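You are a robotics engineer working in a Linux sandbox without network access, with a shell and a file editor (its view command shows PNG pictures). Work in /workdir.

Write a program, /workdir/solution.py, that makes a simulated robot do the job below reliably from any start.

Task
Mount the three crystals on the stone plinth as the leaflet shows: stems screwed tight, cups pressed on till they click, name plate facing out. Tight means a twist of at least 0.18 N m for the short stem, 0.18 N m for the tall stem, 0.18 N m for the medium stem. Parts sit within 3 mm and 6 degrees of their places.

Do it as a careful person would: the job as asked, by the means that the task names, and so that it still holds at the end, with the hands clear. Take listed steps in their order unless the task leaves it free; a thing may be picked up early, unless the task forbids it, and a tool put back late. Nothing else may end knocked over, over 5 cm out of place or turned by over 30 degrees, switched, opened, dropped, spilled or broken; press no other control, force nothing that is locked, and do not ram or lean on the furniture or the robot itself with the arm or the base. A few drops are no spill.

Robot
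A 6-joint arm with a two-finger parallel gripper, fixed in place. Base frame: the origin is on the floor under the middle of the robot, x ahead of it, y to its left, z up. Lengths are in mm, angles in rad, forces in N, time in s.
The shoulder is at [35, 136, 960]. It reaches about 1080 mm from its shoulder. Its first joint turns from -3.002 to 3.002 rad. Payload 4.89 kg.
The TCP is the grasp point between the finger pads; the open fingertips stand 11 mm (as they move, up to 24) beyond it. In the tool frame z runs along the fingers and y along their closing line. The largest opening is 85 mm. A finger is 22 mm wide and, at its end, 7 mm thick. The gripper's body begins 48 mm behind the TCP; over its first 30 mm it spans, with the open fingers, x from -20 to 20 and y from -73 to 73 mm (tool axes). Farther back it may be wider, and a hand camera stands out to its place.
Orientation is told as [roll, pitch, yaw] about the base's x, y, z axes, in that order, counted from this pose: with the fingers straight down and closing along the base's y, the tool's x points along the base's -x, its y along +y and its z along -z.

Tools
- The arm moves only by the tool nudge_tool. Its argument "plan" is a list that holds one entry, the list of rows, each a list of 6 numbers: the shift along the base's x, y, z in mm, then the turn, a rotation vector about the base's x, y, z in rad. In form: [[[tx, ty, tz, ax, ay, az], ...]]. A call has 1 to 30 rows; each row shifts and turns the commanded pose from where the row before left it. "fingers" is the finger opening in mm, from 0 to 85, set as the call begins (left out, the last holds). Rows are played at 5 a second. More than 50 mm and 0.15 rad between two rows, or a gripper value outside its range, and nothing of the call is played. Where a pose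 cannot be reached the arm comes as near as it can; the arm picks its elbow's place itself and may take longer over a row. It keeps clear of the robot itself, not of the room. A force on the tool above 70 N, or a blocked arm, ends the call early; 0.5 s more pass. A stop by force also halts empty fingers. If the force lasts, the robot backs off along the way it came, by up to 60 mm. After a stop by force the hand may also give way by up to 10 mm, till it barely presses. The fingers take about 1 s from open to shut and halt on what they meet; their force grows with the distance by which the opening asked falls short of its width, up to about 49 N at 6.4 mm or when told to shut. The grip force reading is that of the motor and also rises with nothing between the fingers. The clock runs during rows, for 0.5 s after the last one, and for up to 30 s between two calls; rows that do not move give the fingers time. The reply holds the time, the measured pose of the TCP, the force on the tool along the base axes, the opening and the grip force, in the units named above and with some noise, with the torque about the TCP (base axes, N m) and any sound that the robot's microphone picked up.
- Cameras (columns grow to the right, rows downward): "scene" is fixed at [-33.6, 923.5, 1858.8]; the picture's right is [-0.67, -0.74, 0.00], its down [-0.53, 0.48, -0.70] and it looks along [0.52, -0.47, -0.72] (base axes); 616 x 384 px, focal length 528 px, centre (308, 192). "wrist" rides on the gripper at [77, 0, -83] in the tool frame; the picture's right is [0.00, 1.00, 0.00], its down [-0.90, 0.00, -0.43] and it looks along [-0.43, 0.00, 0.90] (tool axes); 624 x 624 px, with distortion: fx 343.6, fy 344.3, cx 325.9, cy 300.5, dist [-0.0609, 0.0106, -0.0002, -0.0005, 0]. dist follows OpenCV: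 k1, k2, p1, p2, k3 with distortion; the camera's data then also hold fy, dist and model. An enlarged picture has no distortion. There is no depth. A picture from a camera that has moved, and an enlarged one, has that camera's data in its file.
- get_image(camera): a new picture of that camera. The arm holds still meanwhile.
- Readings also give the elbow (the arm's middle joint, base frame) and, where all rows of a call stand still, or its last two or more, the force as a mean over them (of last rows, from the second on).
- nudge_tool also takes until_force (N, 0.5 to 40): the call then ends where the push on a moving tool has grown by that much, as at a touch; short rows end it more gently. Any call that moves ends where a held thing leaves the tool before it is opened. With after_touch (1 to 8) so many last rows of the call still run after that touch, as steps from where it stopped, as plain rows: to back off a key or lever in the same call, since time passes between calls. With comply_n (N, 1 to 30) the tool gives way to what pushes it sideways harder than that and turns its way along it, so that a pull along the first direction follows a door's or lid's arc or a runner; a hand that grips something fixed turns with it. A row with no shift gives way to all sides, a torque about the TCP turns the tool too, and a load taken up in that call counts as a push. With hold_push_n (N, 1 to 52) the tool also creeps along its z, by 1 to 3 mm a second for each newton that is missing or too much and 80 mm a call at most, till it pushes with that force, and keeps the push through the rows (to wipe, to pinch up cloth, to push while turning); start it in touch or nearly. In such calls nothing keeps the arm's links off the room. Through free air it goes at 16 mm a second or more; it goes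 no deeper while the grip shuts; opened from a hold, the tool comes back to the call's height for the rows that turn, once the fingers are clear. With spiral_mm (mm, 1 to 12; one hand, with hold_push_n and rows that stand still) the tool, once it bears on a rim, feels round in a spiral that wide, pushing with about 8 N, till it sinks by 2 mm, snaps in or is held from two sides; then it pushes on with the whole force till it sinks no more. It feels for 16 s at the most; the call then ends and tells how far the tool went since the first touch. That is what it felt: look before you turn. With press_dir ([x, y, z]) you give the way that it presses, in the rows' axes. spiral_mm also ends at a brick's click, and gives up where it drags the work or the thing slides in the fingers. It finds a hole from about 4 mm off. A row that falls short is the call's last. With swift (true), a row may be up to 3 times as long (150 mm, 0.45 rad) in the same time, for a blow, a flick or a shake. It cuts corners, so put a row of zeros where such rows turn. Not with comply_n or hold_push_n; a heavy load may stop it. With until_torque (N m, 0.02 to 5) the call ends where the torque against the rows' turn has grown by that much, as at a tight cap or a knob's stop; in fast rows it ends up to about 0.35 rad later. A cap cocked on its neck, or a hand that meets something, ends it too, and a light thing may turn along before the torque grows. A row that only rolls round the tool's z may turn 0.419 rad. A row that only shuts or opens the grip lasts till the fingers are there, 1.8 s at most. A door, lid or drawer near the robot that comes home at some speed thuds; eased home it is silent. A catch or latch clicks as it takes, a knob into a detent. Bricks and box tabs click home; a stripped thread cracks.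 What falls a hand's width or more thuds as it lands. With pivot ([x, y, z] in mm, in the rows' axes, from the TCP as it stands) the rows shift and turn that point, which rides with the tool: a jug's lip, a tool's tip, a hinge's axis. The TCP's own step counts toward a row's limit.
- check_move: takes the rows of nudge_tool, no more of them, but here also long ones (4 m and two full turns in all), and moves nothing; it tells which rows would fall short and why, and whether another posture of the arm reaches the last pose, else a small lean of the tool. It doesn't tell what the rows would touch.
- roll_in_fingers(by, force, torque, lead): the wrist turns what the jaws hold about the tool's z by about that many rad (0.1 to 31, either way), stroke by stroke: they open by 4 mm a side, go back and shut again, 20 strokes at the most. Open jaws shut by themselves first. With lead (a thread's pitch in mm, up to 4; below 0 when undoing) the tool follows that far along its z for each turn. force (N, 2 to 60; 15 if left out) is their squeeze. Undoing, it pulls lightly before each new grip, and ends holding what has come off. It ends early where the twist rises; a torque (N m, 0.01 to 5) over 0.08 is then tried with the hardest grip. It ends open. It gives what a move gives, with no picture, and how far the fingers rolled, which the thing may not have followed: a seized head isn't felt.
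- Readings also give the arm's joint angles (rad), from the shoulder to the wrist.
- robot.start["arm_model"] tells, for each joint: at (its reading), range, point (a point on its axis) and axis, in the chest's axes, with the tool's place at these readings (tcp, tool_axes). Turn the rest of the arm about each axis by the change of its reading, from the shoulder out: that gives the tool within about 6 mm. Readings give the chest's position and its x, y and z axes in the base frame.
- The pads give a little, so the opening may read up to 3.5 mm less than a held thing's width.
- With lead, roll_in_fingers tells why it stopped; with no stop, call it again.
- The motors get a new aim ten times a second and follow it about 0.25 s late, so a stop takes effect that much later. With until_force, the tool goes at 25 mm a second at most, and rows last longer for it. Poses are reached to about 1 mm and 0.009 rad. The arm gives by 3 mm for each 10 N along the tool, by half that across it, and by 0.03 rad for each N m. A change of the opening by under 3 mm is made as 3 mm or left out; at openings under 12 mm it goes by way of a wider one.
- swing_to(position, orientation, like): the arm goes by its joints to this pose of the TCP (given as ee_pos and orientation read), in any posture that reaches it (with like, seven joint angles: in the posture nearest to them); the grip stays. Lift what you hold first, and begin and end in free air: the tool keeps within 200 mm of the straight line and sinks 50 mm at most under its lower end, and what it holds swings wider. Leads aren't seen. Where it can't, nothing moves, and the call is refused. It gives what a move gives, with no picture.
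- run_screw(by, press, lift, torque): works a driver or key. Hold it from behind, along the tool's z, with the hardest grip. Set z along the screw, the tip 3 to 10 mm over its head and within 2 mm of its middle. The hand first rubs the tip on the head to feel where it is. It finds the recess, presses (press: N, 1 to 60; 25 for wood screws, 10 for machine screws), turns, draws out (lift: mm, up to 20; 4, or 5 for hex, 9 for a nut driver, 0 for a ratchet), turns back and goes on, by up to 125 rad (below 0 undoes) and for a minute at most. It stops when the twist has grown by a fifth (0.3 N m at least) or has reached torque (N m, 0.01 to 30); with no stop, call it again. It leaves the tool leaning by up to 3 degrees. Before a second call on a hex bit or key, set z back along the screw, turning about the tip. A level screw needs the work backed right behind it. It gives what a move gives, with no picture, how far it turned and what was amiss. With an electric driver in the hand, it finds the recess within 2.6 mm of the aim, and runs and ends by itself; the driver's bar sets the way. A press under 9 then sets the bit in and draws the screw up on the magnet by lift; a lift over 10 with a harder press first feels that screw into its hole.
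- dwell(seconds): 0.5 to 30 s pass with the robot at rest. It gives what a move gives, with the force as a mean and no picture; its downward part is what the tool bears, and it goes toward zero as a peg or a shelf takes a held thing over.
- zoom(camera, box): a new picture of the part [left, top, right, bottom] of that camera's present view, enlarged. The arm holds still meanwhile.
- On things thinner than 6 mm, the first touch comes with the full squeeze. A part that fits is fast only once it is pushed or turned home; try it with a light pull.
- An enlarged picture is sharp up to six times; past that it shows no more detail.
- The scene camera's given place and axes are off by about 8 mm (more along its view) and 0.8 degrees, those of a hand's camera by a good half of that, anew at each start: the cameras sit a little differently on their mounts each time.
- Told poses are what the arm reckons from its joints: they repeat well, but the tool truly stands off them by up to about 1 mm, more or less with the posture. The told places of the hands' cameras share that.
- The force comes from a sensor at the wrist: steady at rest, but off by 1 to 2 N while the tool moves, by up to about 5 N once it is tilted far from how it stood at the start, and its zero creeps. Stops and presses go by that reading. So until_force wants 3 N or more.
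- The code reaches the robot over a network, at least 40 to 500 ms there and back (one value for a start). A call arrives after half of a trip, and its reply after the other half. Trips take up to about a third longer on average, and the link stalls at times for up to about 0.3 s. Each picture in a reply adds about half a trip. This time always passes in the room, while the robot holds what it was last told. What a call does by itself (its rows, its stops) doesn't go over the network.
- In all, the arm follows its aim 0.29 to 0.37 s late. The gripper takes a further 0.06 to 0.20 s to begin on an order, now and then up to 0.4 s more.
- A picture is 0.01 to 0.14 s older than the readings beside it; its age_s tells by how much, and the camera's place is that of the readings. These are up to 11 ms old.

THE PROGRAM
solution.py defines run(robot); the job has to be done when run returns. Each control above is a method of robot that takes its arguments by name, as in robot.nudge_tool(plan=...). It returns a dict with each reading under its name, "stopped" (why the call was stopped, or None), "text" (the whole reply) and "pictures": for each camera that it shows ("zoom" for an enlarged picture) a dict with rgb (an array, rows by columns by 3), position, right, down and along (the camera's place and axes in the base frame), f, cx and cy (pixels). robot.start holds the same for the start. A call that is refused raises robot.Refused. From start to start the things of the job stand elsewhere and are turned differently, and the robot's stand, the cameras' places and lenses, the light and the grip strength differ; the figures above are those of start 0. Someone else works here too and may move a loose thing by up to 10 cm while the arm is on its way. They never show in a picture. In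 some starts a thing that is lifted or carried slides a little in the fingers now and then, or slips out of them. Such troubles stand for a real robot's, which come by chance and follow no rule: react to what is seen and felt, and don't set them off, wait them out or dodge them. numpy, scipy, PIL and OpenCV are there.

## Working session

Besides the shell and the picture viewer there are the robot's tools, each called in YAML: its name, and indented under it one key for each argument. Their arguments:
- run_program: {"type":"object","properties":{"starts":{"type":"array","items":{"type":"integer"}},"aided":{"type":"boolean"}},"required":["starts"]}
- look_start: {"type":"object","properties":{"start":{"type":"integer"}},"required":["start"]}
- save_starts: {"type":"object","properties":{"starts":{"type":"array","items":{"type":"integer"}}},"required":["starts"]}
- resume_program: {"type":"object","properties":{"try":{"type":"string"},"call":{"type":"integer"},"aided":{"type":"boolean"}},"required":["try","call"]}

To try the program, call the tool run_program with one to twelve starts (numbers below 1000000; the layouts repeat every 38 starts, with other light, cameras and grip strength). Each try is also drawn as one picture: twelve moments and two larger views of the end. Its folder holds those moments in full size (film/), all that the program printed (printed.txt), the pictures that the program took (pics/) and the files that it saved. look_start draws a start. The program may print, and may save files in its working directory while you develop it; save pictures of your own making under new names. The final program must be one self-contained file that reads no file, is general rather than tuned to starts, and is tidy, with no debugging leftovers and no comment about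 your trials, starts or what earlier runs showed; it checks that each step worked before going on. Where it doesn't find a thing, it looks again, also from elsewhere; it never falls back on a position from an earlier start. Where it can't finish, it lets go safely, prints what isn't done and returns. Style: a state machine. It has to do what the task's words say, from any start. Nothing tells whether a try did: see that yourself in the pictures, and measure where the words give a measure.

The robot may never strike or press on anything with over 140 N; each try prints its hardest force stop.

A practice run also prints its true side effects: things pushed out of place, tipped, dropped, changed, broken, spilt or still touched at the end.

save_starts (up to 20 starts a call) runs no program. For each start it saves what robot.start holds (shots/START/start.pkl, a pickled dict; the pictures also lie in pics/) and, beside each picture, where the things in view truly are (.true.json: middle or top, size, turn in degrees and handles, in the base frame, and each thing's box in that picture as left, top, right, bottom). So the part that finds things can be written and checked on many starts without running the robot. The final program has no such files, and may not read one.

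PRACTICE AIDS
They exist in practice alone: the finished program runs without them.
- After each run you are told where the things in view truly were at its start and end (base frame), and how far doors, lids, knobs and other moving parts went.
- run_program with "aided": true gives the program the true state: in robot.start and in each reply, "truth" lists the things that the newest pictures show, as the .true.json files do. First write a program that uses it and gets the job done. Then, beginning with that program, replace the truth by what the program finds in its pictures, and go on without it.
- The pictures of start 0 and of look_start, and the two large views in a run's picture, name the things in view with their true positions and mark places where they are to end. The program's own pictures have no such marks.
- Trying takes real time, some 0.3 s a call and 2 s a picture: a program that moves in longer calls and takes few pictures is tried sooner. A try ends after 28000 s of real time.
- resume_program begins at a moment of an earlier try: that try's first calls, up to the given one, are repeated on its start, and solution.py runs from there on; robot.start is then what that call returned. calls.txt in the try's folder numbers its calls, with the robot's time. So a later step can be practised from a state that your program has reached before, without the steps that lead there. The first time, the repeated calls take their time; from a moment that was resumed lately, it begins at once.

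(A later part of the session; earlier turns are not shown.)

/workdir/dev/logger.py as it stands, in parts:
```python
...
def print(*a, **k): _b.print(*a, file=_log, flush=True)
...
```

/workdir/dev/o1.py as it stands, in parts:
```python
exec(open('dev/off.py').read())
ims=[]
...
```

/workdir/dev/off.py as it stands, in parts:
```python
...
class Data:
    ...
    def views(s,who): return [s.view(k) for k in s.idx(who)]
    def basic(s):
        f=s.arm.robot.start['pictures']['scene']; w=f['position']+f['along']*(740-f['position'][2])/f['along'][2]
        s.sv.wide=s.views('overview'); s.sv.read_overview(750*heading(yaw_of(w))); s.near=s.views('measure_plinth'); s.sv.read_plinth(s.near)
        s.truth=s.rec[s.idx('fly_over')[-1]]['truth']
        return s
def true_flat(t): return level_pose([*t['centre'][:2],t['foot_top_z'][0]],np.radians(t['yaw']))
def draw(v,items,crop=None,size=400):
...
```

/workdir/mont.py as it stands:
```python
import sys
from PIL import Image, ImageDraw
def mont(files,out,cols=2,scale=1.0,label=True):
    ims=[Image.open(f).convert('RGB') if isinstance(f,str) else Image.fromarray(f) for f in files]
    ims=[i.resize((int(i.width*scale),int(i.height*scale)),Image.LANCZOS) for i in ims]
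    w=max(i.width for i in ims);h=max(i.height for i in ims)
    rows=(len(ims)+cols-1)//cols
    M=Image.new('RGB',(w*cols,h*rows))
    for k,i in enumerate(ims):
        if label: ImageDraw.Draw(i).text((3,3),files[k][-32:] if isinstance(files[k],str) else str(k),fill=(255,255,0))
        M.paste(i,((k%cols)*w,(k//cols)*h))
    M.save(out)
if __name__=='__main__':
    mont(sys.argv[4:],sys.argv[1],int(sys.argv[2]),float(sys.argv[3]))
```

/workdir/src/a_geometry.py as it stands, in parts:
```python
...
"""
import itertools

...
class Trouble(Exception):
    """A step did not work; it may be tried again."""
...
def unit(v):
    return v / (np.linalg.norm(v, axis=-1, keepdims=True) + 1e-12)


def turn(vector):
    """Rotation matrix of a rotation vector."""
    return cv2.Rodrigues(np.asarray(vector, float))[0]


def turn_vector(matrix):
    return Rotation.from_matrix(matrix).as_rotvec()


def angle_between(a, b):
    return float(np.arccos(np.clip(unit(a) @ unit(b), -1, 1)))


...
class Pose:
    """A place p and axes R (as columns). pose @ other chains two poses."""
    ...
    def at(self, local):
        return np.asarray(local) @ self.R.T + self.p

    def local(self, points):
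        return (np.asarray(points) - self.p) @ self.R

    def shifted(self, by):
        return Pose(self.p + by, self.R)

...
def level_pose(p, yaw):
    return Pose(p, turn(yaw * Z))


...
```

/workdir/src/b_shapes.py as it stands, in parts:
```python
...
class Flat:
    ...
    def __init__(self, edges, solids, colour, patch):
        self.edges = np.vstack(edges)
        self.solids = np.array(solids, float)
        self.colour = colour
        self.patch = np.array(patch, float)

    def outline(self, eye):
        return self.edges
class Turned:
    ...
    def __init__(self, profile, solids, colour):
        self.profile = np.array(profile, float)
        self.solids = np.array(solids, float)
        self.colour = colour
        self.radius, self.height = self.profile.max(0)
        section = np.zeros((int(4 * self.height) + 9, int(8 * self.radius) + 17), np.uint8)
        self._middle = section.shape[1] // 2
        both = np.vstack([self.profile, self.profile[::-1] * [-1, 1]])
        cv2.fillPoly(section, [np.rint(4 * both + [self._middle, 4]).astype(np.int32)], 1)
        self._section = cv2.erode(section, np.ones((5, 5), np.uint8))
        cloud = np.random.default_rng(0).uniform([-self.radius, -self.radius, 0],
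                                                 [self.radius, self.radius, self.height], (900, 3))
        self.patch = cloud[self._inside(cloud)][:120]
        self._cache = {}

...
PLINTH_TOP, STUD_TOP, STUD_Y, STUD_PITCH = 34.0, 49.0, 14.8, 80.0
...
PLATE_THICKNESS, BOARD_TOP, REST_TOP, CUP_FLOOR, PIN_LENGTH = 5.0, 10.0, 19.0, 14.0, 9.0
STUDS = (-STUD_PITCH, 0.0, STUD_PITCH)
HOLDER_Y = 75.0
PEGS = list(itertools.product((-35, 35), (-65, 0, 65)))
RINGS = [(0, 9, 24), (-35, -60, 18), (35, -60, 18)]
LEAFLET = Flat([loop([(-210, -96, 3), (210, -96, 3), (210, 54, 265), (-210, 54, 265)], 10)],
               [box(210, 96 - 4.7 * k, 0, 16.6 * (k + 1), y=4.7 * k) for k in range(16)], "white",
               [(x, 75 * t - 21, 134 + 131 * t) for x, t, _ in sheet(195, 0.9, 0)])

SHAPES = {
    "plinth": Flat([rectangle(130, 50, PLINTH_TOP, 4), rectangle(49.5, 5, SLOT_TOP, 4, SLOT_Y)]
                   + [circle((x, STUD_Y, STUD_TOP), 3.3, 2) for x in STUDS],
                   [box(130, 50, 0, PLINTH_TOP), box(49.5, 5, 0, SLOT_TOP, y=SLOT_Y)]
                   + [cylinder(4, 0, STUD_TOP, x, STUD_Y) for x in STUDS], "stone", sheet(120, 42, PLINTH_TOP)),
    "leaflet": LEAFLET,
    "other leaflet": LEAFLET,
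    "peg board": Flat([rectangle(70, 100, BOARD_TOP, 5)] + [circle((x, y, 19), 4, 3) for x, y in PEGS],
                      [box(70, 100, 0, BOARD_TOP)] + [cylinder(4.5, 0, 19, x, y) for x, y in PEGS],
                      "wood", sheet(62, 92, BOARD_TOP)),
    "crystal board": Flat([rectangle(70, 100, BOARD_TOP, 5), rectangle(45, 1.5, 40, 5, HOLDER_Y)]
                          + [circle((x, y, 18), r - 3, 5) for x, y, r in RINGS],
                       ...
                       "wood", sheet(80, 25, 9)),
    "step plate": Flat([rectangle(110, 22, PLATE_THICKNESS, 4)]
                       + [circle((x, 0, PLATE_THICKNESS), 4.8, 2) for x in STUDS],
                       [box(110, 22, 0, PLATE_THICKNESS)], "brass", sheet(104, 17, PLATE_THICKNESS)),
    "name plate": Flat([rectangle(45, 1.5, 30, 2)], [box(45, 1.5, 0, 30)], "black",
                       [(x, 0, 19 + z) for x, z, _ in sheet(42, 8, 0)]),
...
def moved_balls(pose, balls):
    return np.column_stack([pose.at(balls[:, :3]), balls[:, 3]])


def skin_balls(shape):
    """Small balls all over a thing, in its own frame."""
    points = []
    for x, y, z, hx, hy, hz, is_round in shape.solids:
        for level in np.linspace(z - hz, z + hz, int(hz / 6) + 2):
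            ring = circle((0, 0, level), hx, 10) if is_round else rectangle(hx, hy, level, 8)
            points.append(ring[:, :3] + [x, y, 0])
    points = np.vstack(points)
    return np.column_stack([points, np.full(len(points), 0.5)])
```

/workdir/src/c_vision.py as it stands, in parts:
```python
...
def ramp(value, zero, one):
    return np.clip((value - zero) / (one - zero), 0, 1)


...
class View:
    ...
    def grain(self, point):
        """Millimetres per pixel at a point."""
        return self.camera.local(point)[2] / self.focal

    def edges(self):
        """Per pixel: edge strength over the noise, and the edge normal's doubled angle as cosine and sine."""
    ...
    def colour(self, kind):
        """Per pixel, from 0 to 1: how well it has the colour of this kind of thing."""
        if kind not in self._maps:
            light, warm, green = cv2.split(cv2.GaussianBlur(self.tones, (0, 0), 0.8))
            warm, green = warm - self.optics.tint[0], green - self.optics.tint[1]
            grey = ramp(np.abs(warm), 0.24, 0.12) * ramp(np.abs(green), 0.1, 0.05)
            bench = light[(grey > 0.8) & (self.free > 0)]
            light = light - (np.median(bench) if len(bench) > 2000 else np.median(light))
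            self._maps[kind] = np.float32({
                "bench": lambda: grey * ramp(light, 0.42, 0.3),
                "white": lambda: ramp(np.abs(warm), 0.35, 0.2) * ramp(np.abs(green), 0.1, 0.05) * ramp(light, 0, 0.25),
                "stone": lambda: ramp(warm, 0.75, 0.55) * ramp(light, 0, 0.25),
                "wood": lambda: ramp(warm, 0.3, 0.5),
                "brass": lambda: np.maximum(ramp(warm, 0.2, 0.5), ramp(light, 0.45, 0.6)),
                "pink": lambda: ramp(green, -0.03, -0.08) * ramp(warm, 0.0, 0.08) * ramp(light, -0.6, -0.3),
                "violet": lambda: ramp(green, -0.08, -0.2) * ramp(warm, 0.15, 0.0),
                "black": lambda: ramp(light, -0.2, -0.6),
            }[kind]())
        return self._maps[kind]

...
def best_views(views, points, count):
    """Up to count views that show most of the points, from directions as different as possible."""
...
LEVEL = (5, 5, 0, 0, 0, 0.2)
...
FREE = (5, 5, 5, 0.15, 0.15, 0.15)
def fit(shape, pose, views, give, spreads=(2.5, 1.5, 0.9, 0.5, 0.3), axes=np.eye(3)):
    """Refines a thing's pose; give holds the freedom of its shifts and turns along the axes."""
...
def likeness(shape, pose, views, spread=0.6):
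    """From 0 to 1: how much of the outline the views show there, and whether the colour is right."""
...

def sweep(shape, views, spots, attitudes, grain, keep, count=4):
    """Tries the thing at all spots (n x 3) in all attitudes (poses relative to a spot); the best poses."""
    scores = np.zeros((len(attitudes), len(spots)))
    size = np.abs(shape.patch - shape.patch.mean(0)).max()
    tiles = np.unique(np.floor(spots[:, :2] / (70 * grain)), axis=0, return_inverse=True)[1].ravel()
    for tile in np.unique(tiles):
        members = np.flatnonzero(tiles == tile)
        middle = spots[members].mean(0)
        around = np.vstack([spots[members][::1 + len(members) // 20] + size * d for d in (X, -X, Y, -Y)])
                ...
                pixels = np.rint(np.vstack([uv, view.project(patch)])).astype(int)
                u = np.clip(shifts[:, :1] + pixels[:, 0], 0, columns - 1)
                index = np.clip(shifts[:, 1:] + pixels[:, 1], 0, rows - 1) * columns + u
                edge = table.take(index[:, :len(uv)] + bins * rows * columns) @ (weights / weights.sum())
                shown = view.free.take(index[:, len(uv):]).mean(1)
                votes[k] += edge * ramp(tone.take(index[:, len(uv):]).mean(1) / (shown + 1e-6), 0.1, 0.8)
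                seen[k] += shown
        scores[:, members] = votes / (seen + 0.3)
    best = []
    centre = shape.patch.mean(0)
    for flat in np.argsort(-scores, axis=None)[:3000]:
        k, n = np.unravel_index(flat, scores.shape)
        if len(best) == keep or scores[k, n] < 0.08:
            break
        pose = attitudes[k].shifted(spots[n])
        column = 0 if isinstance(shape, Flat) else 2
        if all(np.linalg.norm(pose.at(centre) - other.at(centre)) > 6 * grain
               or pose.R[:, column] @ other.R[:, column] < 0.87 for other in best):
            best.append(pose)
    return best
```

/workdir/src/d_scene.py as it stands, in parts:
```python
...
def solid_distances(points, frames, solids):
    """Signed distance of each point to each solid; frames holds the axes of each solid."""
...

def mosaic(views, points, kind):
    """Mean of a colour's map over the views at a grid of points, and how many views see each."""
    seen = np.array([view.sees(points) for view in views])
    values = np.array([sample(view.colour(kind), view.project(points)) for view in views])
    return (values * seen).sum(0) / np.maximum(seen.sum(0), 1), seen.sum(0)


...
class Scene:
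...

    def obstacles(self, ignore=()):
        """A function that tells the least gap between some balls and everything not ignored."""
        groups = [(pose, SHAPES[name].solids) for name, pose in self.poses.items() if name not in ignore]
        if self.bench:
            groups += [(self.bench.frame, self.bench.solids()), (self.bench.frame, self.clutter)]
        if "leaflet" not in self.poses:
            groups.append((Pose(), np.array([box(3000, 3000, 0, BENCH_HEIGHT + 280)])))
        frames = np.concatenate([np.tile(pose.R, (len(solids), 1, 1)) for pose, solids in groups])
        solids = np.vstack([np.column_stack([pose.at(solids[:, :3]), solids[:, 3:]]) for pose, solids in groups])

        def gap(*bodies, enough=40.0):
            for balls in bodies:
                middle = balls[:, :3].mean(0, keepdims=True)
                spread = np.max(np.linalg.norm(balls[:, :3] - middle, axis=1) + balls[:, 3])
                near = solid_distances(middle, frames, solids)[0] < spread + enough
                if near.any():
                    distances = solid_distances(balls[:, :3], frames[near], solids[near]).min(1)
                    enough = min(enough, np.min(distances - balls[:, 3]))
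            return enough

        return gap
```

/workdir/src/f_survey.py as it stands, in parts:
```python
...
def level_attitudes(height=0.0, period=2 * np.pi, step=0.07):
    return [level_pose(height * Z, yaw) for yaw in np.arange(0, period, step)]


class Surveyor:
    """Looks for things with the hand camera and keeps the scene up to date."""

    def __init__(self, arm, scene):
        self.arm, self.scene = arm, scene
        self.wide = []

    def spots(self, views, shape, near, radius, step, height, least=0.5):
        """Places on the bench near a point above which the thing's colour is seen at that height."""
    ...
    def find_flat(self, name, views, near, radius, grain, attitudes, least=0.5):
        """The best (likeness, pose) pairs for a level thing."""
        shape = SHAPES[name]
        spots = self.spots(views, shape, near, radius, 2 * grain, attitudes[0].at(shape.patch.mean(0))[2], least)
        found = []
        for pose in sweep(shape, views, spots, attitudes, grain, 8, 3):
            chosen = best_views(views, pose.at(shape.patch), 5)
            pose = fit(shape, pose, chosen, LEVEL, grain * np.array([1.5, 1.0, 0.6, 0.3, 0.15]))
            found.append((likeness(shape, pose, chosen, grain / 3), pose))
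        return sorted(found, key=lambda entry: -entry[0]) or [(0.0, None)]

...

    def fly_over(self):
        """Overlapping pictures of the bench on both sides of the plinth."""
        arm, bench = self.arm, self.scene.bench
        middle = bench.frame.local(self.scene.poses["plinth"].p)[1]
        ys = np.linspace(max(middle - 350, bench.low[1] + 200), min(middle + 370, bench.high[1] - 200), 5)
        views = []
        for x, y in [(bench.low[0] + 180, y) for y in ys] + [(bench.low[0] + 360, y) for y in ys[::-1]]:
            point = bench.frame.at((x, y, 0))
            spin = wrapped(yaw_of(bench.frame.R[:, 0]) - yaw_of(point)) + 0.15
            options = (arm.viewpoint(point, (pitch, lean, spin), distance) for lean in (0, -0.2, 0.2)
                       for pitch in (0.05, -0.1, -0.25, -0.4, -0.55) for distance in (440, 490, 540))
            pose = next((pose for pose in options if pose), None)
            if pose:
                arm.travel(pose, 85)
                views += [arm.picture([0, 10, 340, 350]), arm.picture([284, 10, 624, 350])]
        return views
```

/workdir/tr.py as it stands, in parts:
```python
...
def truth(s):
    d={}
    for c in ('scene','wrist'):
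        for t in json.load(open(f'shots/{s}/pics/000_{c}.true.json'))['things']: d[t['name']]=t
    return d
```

```bash
cd /workdir && python - <<'EOF'
p='src/f_survey.py'; s=open(p).read()
s=s.replace('''class Surveyor:''','''def resting_attitudes(shape, heights):
    """The ways a round thing can lie on a level top that is at one of these heights."""
    if isinstance(shape, Ball):
        return [Pose(height * Z) for height in heights]
    corners = [(side * r, z + end * half) for _, _, z, r, _, half, _ in shape.solids
               for side in (-1, 1) for end in (-1, 1)]
    hull = cv2.convexHull(np.float32(corners))[:, 0].astype(float)
    centre = shape.patch.mean(0) * Z
    attitudes = []
    for a, b in zip(hull, np.roll(hull, -1, axis=0)):
        along, length = unit(b - a), np.linalg.norm(b - a)
        if a[0] + b[0] < -0.1 or length < 15.8 and a[0] * b[0] < 0 or not -4 < (centre[::2] - a) @ along < length + 4:
            continue
        tipped = turn(np.arctan2(along[1], along[0]) * Y)
        yaws = np.arange(0, 2 * np.pi, 12 / shape.height) if abs(along[1]) > 0.01 else np.arange(0, shape.symmetry or 0.1, 0.35)
        for yaw, height in itertools.product(yaws, heights):
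            foot = -(tipped @ centre) * [1, 1, 0] + (height - (tipped @ [a[0], 0, a[1]])[2]) * Z
            attitudes.append(level_pose((0, 0, 0), yaw) @ Pose(foot, tipped))
    return attitudes


class Surveyor:''')
s=s.rstrip('\n')+'''

    def read_fixtures(self, views):
        """Finds the two boards, the name plate in its holder and the step plate on its rest."""
        poses = self.scene.poses
        near = poses["plinth"].p
        for name, attitudes in (("crystal board", level_attitudes()), ("peg board", level_attitudes(0, np.pi)),
                                ("step plate", level_attitudes(REST_TOP, np.pi))):
            if name in poses:
                continue
            found = self.find_flat(name, views, near, 480, 3.0, attitudes)
            if name == "crystal board":
                found = [(score * self.judge("name plate", pose @ HOLDER, views), pose) for score, board in found
                         for pose in (board, board @ HALF_TURN) if score > 0.3]
            found = [(score, pose) for score, pose in found if score > 0.12 and self.scene.overlap(name, pose) < 0.1]
            if not found:
                raise Trouble(f"the {name} is not in view")
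            poses[name] = max(found, key=lambda entry: entry[0])[1]
        poses.setdefault("name plate", poses["crystal board"] @ HOLDER)
        poses.setdefault("plate rest", poses["step plate"].shifted(-REST_TOP * Z))

    @staticmethod
    def judge(name, pose, views):
        shape = SHAPES[name]
        chosen = best_views(views, pose.at(shape.patch), 6)
        return likeness(shape, fit(shape, pose, chosen, LEVEL), chosen)

    def candidates(self, name, views, near, radius):
        """(likeness, pose) pairs for a loose part, the best first."""
        shape, scene = SHAPES[name], self.scene
        spots = self.spots(views, shape, near, radius, 3.0, min(20.0, shape.height / 2), 0.4)
        ground = scene.ground(spots, 25)
        found = []
        for level in np.unique(ground):
            heights = [level] if level == 0 else [level - 6, level + 1]
            found += sweep(shape, views, spots[ground == level], resting_attitudes(shape, heights), 1.5, 6)
        scored = []
        for pose in found:
            chosen = best_views(views, pose.at(shape.patch[::6]), 5)
            pose = fit(shape, pose, chosen, FREE, (2.5, 1.8, 1.2, 0.8, 0.5))
            if likeness(shape, pose, chosen, 1.0) > 0.25:
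                pose = fit(shape, pose, chosen, FREE, (1.2, 0.8, 0.6, 0.5, 0.4))
                scored.append((likeness(shape, pose, chosen), pose))
        return sorted(scored, key=lambda entry: -entry[0])


'''
s=s.replace("return sorted(found, key=lambda entry: -entry[0]) or [(0.0, None)]","return sorted(found, key=lambda entry: -entry[0]) or [(0.0, Pose())]")
open(p,'w').write(s)

p='src/b_shapes.py'; s=open(p).read()
s=s.replace('''HOLDER_Y = 75.0
''','''HOLDER_Y = 75.0
HOLDER = Pose((0, HOLDER_Y, BOARD_TOP))
HALF_TURN = level_pose((0, 0, 0), np.pi)
STEMS = ("short stem", "tall stem", "medium stem")
CUPS = ("claw cup", "deep cup", "wide cup")
CRYSTALS = ("rose quartz ball", "amethyst point", "selenite tower")
TOPS = {"peg board": BOARD_TOP, "crystal board": BOARD_TOP, "plate rest": BOARD_TOP, "plinth": PLINTH_TOP + 3}
''')
open(p,'w').write(s)

p='src/d_scene.py'; s=open(p).read()
s=s.replace('''    def obstacles(self, ignore=()):''','''    def ground(self, points, rim=0.0):
        """How high above the bench the top lies that is under points, or within rim of them."""
        heights = np.zeros(np.shape(points)[:-1])
        for name in TOPS.keys() & self.poses.keys():
            over = np.all(np.abs(self.poses[name].local(points)[..., :2]) < SHAPES[name].solids[0, 3:5] + rim, axis=-1)
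            heights = np.maximum(heights, over * TOPS[name])
        return heights

    def overlap(self, name, pose):
        """The largest share of a thing, were it there, that would lie inside another."""
        return max((shared(name, pose, other, there) for other, there in self.poses.items() if other != name), default=0)

    def obstacles(self, ignore=()):''')
s=s.replace('''def mosaic(''','''def distances_to(name, pose, points):
    solids = SHAPES[name].solids
    return solid_distances(pose.local(points), np.tile(np.eye(3), (len(solids), 1, 1)), solids).min(1)


def shared(name, pose, other, there):
    """The share of the smaller of two things that lies inside the other."""
    if np.linalg.norm(pose.p - there.p) > 350:
        return 0.0
    return max(np.mean(distances_to(other, there, pose.at(SHAPES[name].patch)) < 0.5),
               np.mean(distances_to(name, pose, there.at(SHAPES[other].patch)) < 0.5))


def mosaic(''')
open(p,'w').write(s)
EOF
cat > dev/o2.py <<'EOF'
exec(open('dev/off.py').read())
for st in sys.argv[1:]:
    t=time.time(); D=Data(glob.glob(f'runs/01[23]_start{st}')[0]).basic(); V=D.views('fly_over'); t1=time.time()
    D.sv.read_fixtures(V); t2=time.time()
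    out=[]
    for n in ('crystal board','peg board','step plate','name plate'):
        p=D.scene.poses[n]; q=true_flat(D.truth[n]); out.append('%s %.1f %.2f'%(n,np.linalg.norm((p.p-q.p)[:2]),turn_vector(p.R@q.R.T)[2]))
    print('==',st,'t %.1f %.1f'%(t1-t,t2-t1),'; '.join(out))
    for n in STEMS+CUPS+CRYSTALS:
        t=time.time(); c=D.sv.candidates(n,V,D.scene.poses['plinth'].p,560)
        e=[np.linalg.norm(p.at(SHAPES[n].height/2*Z)-D.truth[n]['centre']) for _,p in c]
        good=[(round(s,2),round(x,1),round(np.degrees(angle_between(p.axis,Z))-D.truth[n]['tilt'])) for (s,p),x in zip(c,e) if x<4]; bad=[(round(s,2),round(x)) for (s,p),x in zip(c,e) if x>=4]
        print('  %-16s %.1fs'%(n,time.time()-t),str(good[:1]).replace('np.float64',''),bad[:2])
EOF
python dev/o2.py 13 0
```

```text
== 13 t 1.8 3.1 crystal board 0.3 0.01; peg board 0.9 3.14; step plate 0.7 3.14; name plate 0.8 0.01
  short stem       5.0s [(0.34, (0.7), -1)] [(0.35, 613), (0.33, 295)]
  tall stem        8.1s [(0.45, (1.0), 0)] [(0.35, 11), (0.34, 11)]
  medium stem      6.0s [(0.42, (1.8), 0)] [(0.29, 278), (0.26, 125)]
  claw cup         7.7s [] [(0.43, 7), (0.43, 7)]
  deep cup         4.9s [(0.61, (2.2), 3)] [(0.56, 10), (0.43, 591)]
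  wide cup         3.8s [(0.53, (3.1), 4)] [(0.46, 10), (0.45, 10)]
  rose quartz ball 0.4s [(0.79, (1.1), 0)] []
  amethyst point   0.6s [(0.6, (1.5), 0)] [(0.3, 8)]
  selenite tower   6.1s [(0.54, (1.1), 1)] [(0.21, 21)]
== 0 t 1.7 2.9 crystal board 0.4 -0.00; peg board 0.9 3.13; step plate 0.5 3.14; name plate 0.5 -0.00
  short stem       3.6s [(0.5, (0.9), -1)] [(0.33, 374), (0.3, 355)]
  tall stem        5.9s [(0.62, (0.9), 0)] [(0.41, 11), (0.4, 145)]
  medium stem      4.4s [(0.56, (0.8), 1)] [(0.41, 141), (0.36, 593)]
  claw cup         6.1s [] [(0.44, 234), (0.44, 234)]
  deep cup         3.9s [(0.57, (1.3), 0)] [(0.41, 451), (0.37, 136)]
  wide cup         2.9s [(0.61, (1.7), 2)] [(0.61, 831), (0.6, 387)]
  rose quartz ball 0.4s [(0.89, (0.2), 0)] []
  amethyst point   0.6s [(0.64, (1.4), 1)] []
  selenite tower   6.0s [(0.58, (0.8), -2)] [(0.28, 676)]
```

```bash
cd /workdir && cat > dev/o3.py <<'EOF'
exec(open('dev/off.py').read())
ims=[]
for st,n in [a.split(':') for a in sys.argv[1:]]:
    n=[k for k in SHAPES if k.startswith(n)][0]
    D=Data(glob.glob(f'runs/01[23]_start{st}')[0]).basic(); V=D.views('fly_over')
    p=true_flat(D.truth[n]); p.p[2]+=D.scene.bench.level-740; sh=SHAPES[n]
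    vs=best_views(V,p.at(sh.patch[::6]),5); q=fit(sh,p,vs,LEVEL,(1.2,0.8,0.5,0.4)); r=fit(sh,q,vs,FREE,(1.2,0.8,0.5,0.4))
    print(st,n,q.p-p.p,likeness(sh,q,vs),r.p-p.p,likeness(sh,r,vs),r.axis,[round(v.grain(p.p),2) for v in vs])
    ims+=[draw(v,[(n,q)],(q.at(sh.height/2*Z),40),280) for v in vs]
mont(ims,'pics/m.png',5,label=False)
EOF
python dev/o3.py 0:claw 13:claw 0:wide 13:deep
```

```text
0 claw cup [-0.43  0.46  0.  ] 0.2620899884620187 [-0.23  0.4  -0.11] 0.26223952261391426 [-0.01  0.    1.  ] [np.float64(0.58), np.float64(0.64), np.float64(0.63)]
13 claw cup [-0.58 -0.64  0.  ] 0.42896586105596446 [-0.82 -1.   -0.45] 0.4221766671628327 [0.01 0.02 1.  ] [np.float64(0.6), np.float64(0.61), np.float64(0.59), np.float64(0.78), np.float64(0.8)]
0 wide cup [-0.94  0.61 -0.  ] 0.585086888710166 [-0.32  1.21 -1.29] 0.6071672365945552 [-0.01 -0.02  1.  ] [np.float64(0.61), np.float64(0.66), np.float64(0.66), np.float64(0.82), np.float64(0.81)]
13 deep cup [-1.18 -1.22  0.  ] 0.5836681247282349 [-2.44 -1.66  0.13] 0.6052352515415547 [0.05 0.02 1.  ] [np.float64(0.67), np.float64(0.65), np.float64(0.69), np.float64(0.67)]
```

View /workdir/pics/m.png

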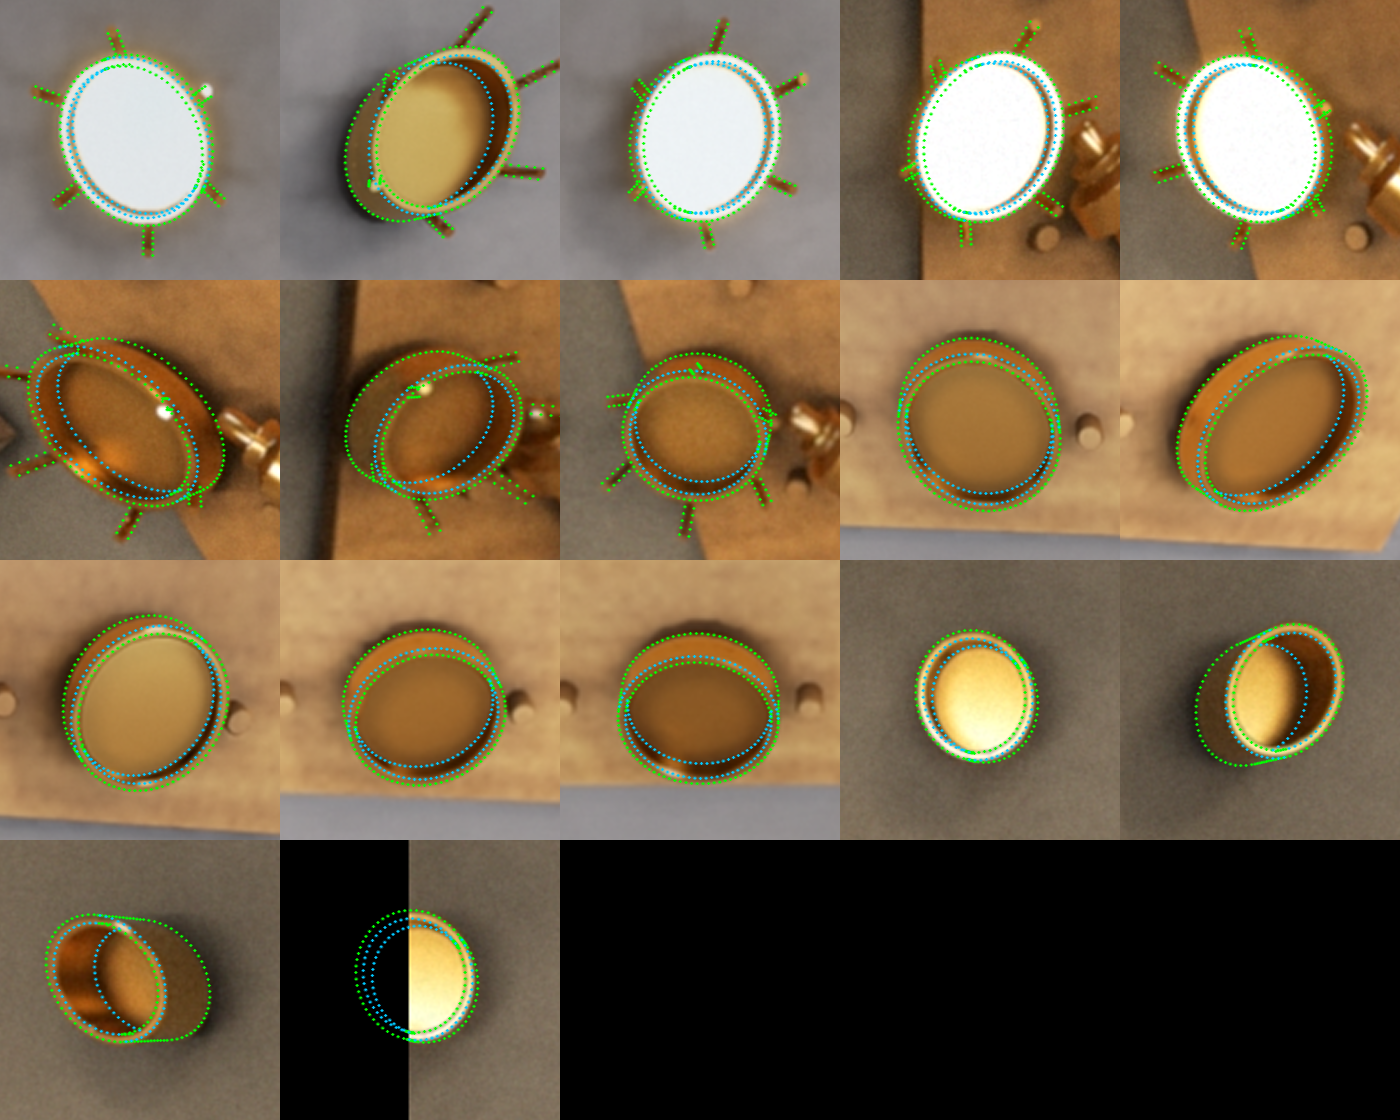

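```bash
cd /workdir && python - <<'EOF'
p='src/c_vision.py'; s=open(p).read()
s=s.replace('''            bench = light[(grey > 0.8) & (self.free > 0)]
''','''            glare = ramp(light, 5.3, 5.4)
            bench = light[(grey > 0.8) & (self.free > 0) & (glare == 0)]
''')
s=s.replace('''"bench": lambda: grey * ramp(light, 0.42, 0.3),''','''"bench": lambda: grey * ramp(light, 0.42, 0.3) * (1 - glare),''')
s=s.replace('''np.maximum(ramp(warm, 0.2, 0.5), ramp(light, 0.45, 0.6))''','''np.maximum(ramp(warm, 0.15, 0.45), np.maximum(glare, ramp(light, 0.45, 0.6)))''')
open(p,'w').write(s)

p='src/f_survey.py'; s=open(p).read()
a=s.index('        scored = []\n        for pose in found:')
s=s[:a]+'''        scored = []
        for pose in found:
            chosen = best_views(views, pose.at(shape.patch[::6]), 6)
            for spreads in ((2.5, 1.8, 1.2, 0.8), (1.2, 0.8, 0.6, 0.5, 0.4)):
                pose = fit(shape, pose, chosen, FREE, spreads)
                score = likeness(shape, pose, chosen) * min(1.0, 0.25 + 0.25 * len(chosen))
                if score < 0.15 or not scene.could_rest(name, pose):
                    break
            else:
                scored.append((score, pose))
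        return sorted(scored, key=lambda entry: -entry[0])

    def read_parts(self, names, views, near, radius):
        """Finds several loose parts so that no two share a place; the likeness of each."""
        poses = self.scene.poses
        for name in names:
            poses.pop(name, None)
        choices = [{}]
        for name in names:
            found = self.candidates(name, views, near, radius)[:6]
            choices += [{**chosen, name: (score, pose)} for chosen in choices for score, pose in found
                        if all(shared(name, pose, other, there) < 0.12 for other, (_, there) in chosen.items())]
            choices = sorted(choices, key=lambda chosen: -sum(score for score, _ in chosen.values()))[:60]
        poses.update({name: pose for name, (_, pose) in choices[0].items()})
        return {name: choices[0].get(name, (0.0,))[0] for name in names}


'''
s=s.replace('''            found += sweep(shape, views, spots[ground == level], resting_attitudes(shape, heights), 1.5, 6)''','''            found += sweep(shape, views, spots[ground == level], resting_attitudes(shape, heights), 1.5, 8,
                           allowed=lambda pose: scene.overlap(name, pose) < 0.3)''')
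open(p,'w').write(s)

p='src/c_vision.py'; s=open(p).read()
s=s.replace("def sweep(shape, views, spots, attitudes, grain, keep, count=4):","def sweep(shape, views, spots, attitudes, grain, keep, count=4, allowed=lambda pose: True):")
s=s.replace('''    best = []
    centre = shape.patch.mean(0)''','''    best, tried = [], []
    centre = shape.patch.mean(0)''')
s=s.replace('''< 0.87 for other in best):
            best.append(pose)''','''< 0.87 for other in tried):
            tried.append(pose)
            best += [pose] * int(allowed(pose))''')
open(p,'w').write(s)

p='src/d_scene.py'; s=open(p).read()
s=s.replace('''    def obstacles(self, ignore=()):''','''    def could_rest(self, name, pose):
        """Whether a thing there would be borne by something and sunk into nothing."""
        gap = self.obstacles((name,))(moved_balls(pose, skin_balls(SHAPES[name])))
        return -6 < gap < 3 and self.overlap(name, pose) < 0.12

    def obstacles(self, ignore=()):''')
s=s.replace("if np.linalg.norm(pose.p - there.p) > 350:","if np.linalg.norm(pose.p - there.p) > SHAPES[name].extent + SHAPES[other].extent:")
open(p,'w').write(s)
p='src/b_shapes.py'; s=open(p).read()
s=s.replace('''        self.patch = np.array(patch, float)
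''','''        self.patch = np.array(patch, float)
        self.extent = np.linalg.norm(self.edges[:, :3], axis=1).max()
''')
s=s.replace('''        self.radius, self.height = self.profile.max(0)
''','''        self.radius, self.height = self.profile.max(0)
        self.extent = np.hypot(self.radius, self.height)
''')
s=s.replace('def skin_balls(shape):','@functools.cache\ndef skin_balls(shape):')
open(p,'w').write(s)
p='src/a_geometry.py'; s=open(p).read()
s=s.replace('import itertools','import functools\nimport itertools')
open(p,'w').write(s)
EOF
cat > dev/o2.py <<'EOF'
exec(open('dev/off.py').read())
for st in sys.argv[1:]:
    t=time.time(); D=Data(glob.glob(f'runs/01[23]_start{st}')[0] if st.isdigit() else st).basic(); V=D.views('fly_over'); t1=time.time()
    try: D.sv.read_fixtures(V)
    except Trouble as e: print(st,e); continue
    out=[]
    for n in ('crystal board','peg board','step plate','name plate'):
        p=D.scene.poses[n]; q=true_flat(D.truth[n]); e=np.linalg.norm((p.p-q.p)[:2])
        if e>2: out.append('%s %.1f %.2f'%(n,e,turn_vector(p.R@q.R.T)[2]))
    C={}; orig=D.sv.candidates
    def cand(n,*a): C[n]=orig(n,*a); return C[n]
    D.sv.candidates=cand
    sc=D.sv.read_parts(STEMS+CUPS+CRYSTALS,V,D.scene.poses['plinth'].p,560)
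    for n,s in sc.items():
        err=lambda p:np.linalg.norm(p.at(SHAPES[n].height/2*Z)-D.truth[n]['centre'])
        p=D.scene.poses.get(n)
        rival=max([x for x,q in C[n] if err(q)>15 and D.scene.overlap(n,q)<0.12],default=0)
        if p is None: out.append(n+' MISSING'); continue
        dt=np.degrees(angle_between(p.axis,Z))-D.truth[n]['tilt']
        out.append('%s %.2f/%.2f%s'%(n[:4],s,rival,'' if err(p)<3 and (abs(dt)<6 or 'ball' in n) else ' !!%.0fmm %.0fdeg'%(err(p),dt)))
    print(st,'t%.0f'%(time.time()-t),'; '.join(out),flush=True)
EOF
export OMP_NUM_THREADS=1 OPENBLAS_NUM_THREADS=1; (python dev/o2.py 13 0 8 10 11 12 14 > /tmp/a.txt 2>&1 &  python dev/o2.py 19 20 21 30 36 37 > /tmp/b.txt 2>&1; wait); cat /tmp/a.txt /tmp/b.txt
```

```text
13 t47 shor 0.33/0.32; tall 0.43/0.00; medi 0.42/0.00; claw 0.43/0.00 !!7mm 0deg; deep 0.61/0.00; wide 0.50/0.18 !!3mm 4deg; rose 0.79/0.00; amet 0.61/0.00; sele 0.54/0.21
0 t46 shor 0.50/0.18; tall 0.62/0.29; medi 0.56/0.00; claw 0.57/0.00 !!7mm 1deg; deep 0.37/0.37 !!134mm -50deg; wide 0.31/0.31 !!291mm 92deg; rose 0.89/0.00; amet 0.64/0.16; sele 0.57/0.28
8 t42 shor 0.54/0.00; tall 0.55/0.00; medi 0.32/0.00; claw 0.57/0.23 !!5mm 1deg; deep 0.60/0.17; wide 0.52/0.22 !!3mm 3deg; rose 0.88/0.00; amet 0.74/0.53; sele 0.64/0.00
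10 t44 shor 0.47/0.17; tall 0.55/0.16; medi 0.50/0.00; claw 0.50/0.00 !!7mm 0deg; deep 0.66/0.25; wide 0.54/0.39 !!2mm 10deg; rose 0.55/0.00; amet 0.55/0.00; sele 0.51/0.00
11 t41 shor 0.46/0.00; tall 0.50/0.00; medi 0.50/0.23; claw 0.57/0.00 !!6mm 0deg; deep 0.68/0.22; wide 0.58/0.31; rose 0.91/0.00; amet 0.59/0.00; sele 0.59/0.00
12 t42 shor 0.49/0.16; tall 0.59/0.32; medi 0.60/0.25; claw 0.56/0.25 !!6mm 1deg; deep 0.55/0.00; wide 0.65/0.31; rose 0.94/0.00; amet 0.73/0.00; sele 0.24/0.16 !!6mm -22deg
14 t42 shor 0.52/0.00; tall 0.51/0.00 !!12mm 11deg; medi 0.53/0.00; claw 0.62/0.27 !!7mm 1deg; deep 0.69/0.24; wide 0.72/0.26; rose 0.94/0.00; amet 0.73/0.19; sele 0.68/0.22
19 t40 shor 0.40/0.40 !!103mm -118deg; tall 0.61/0.29; medi 0.51/0.20; claw 0.56/0.22 !!5mm 1deg; deep 0.18/0.18 !!277mm 103deg; wide 0.75/0.30; rose 0.87/0.00; amet 0.65/0.00; sele 0.62/0.16
20 t42 shor 0.51/0.21; tall 0.60/0.28; medi 0.54/0.00; claw 0.44/0.25 !!5mm 1deg; deep 0.67/0.18; wide 0.56/0.34; rose 0.96/0.00; amet 0.68/0.00; sele 0.66/0.17
21 t43 step plate 382.6 -3.00; shor 0.44/0.00; tall 0.53/0.00; medi 0.50/0.27; claw 0.49/0.00 !!6mm 3deg; deep 0.63/0.18; wide 0.66/0.33; rose 0.89/0.00; amet 0.64/0.00; sele 0.62/0.00
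30 t42 shor 0.53/0.00; tall 0.55/0.34; medi 0.56/0.00; claw 0.59/0.00 !!5mm 0deg; deep 0.75/0.22; wide 0.69/0.34; rose 0.93/0.00; amet 0.72/0.27; sele 0.68/0.23
36 t47 shor 0.48/0.00; tall 0.58/0.21; medi 0.51/0.00; claw 0.56/0.26 !!6mm 3deg; deep 0.65/0.00; wide 0.62/0.18; rose 0.89/0.00; amet 0.67/0.20; sele 0.64/0.00
37 t44 shor 0.54/0.24; tall 0.60/0.00; medi 0.56/0.23; claw 0.46/0.26 !!7mm 1deg; deep 0.74/0.00; wide 0.60/0.36; rose 0.93/0.00; amet 0.65/0.00; sele 0.64/0.00
```

```bash
cd /workdir && cat > dev/o4.py <<'EOF'
exec(open('dev/off.py').read())
ims=[]
_sw=sweep
for st,n in [a.split(':') for a in sys.argv[1:]]:
    n=[k for k in SHAPES if k.startswith(n)][0]; sh=SHAPES[n]; sweep=_sw
    D=Data(glob.glob(f'runs/01[23]_start{st}')[0] if st.isdigit() else st).basic(); V=D.views('fly_over'); D.sv.read_fixtures(V); c=np.array(D.truth[n]['centre'])
    H=sh.height/2 if hasattr(sh,'height') else 2
    def sweep(*a,**k):
        r=_sw(*a,**k); print('  nearest spot',np.linalg.norm((a[2]-c)[:,:2],axis=1).min().round(1),len(a[2]),[int(np.linalg.norm(p.at(H*Z)-c)) for p in r]); return r
    print(st,n,D.truth[n]['tilt'])
    C=D.sv.candidates(n,V,D.scene.poses['plinth'].p,560) if H!=2 else D.sv.find_flat(n,V,D.scene.poses['plinth'].p,480,3.0,level_attitudes(REST_TOP,np.pi))
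    print('  ',[(round(s,2),int(np.linalg.norm(p.at(H*Z)-c))) for s,p in C])
    near=sorted(C,key=lambda e:np.linalg.norm(e[1].at(H*Z)-c))[:1]
    vs=best_views(V,c+np.array([[0,0,0],[10,0,0],[0,10,0],[-10,-10,0]]),5)
    ims+=([draw(v,[(n,p) for _,p in near],(c,max(55,sh.extent*0.7 if H!=2 else 130)),230) for v in vs]+[np.zeros((230,230,3),np.uint8)]*5)[:5]
mont(ims,'pics/m.png',5,label=False)
EOF
python dev/o4.py 0:deep 0:wide 12:sel 14:tall 19:short 19:deep 21:step
```

```text
0 deep cup 90
  nearest spot 1.8 16895 [167, 169, 165, 168, 164, 169, 165, 165]
  nearest spot 4.9 7700 [131, 133, 134, 137, 382, 130, 131, 138]
  nearest spot 19.3 3167 [198, 179, 191, 206, 202, 175, 187, 166]
   [(0.39, 170), (0.39, 170), (0.37, 133), (0.37, 133), (0.36, 135), (0.36, 167), (0.36, 135), (0.36, 165), (0.35, 135), (0.34, 164), (0.32, 134), (0.3, 165), (0.29, 128), (0.17, 203), (0.17, 175), (0.16, 164)]
0 wide cup 0
  nearest spot 96.4 16874 [235, 238, 238, 381, 235, 232, 232, 235]
  nearest spot 0.9 7826 [5, 6, 5, 5, 4, 6, 3, 7]
  nearest spot 134.5 3222 [259, 250, 265, 297, 291, 242, 304, 272]
   [(0.59, 1), (0.59, 1), (0.31, 291), (0.31, 262), (0.3, 304), (0.3, 299), (0.26, 237)]
12 selenite tower 32
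  nearest spot 169.4 5598 [704, 709, 710, 695, 710, 704, 701, 715]
  nearest spot 5.7 658 [5, 21, 8, 21, 24, 14, 29, 8]
  nearest spot 1.6 3026 [27, 90, 81, 69, 75, 97, 103, 81]
   [(0.24, 5), (0.16, 31)]
14 tall stem 84
  nearest spot 1.3 9487 [3, 10, 3, 19, 8, 16, 159, 187]
  nearest spot 85.7 7626 [115, 517, 513, 522, 489, 505, 504, 523]
  nearest spot 246.0 1603 [289, 295, 299, 294, 283, 291, 304, 289]
   [(0.51, 12), (0.34, 157), (0.33, 9), (0.3, 187)]
19 short stem 119
  nearest spot 17.8 9824 [104, 189, 312, 96, 94, 97, 164, 145]
  nearest spot 1.2 7667 [141, 148, 21, 127, 553, 488, 12, 139]
  nearest spot 253.5 3271 [312, 353, 345, 312, 343, 318, 298, 322]
   [(0.4, 102), (0.4, 102), (0.36, 143), (0.35, 143), (0.28, 95), (0.21, 307)]
19 deep cup 0
  nearest spot 1.2 9663 [1, 337, 2, 337, 70, 345, 340, 1]
  nearest spot 50.0 7705 [473, 405, 107, 455, 467, 400, 108, 467]
  nearest spot 241.7 3276 [268, 297, 278, 289, 270, 285, 278, 274]
   [(0.81, 0), (0.42, 70), (0.33, 338), (0.28, 3), (0.18, 276)]
21 step plate 0
  nearest spot 2.7 3088 [2, 357, 31, 286, 22, 321, 380, 263]
   [(0.85, 382), (0.85, 1), (0.84, 358), (0.77, 287), (0.51, 26), (0.49, 33), (0.26, 265), (0.0, 321)]
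```

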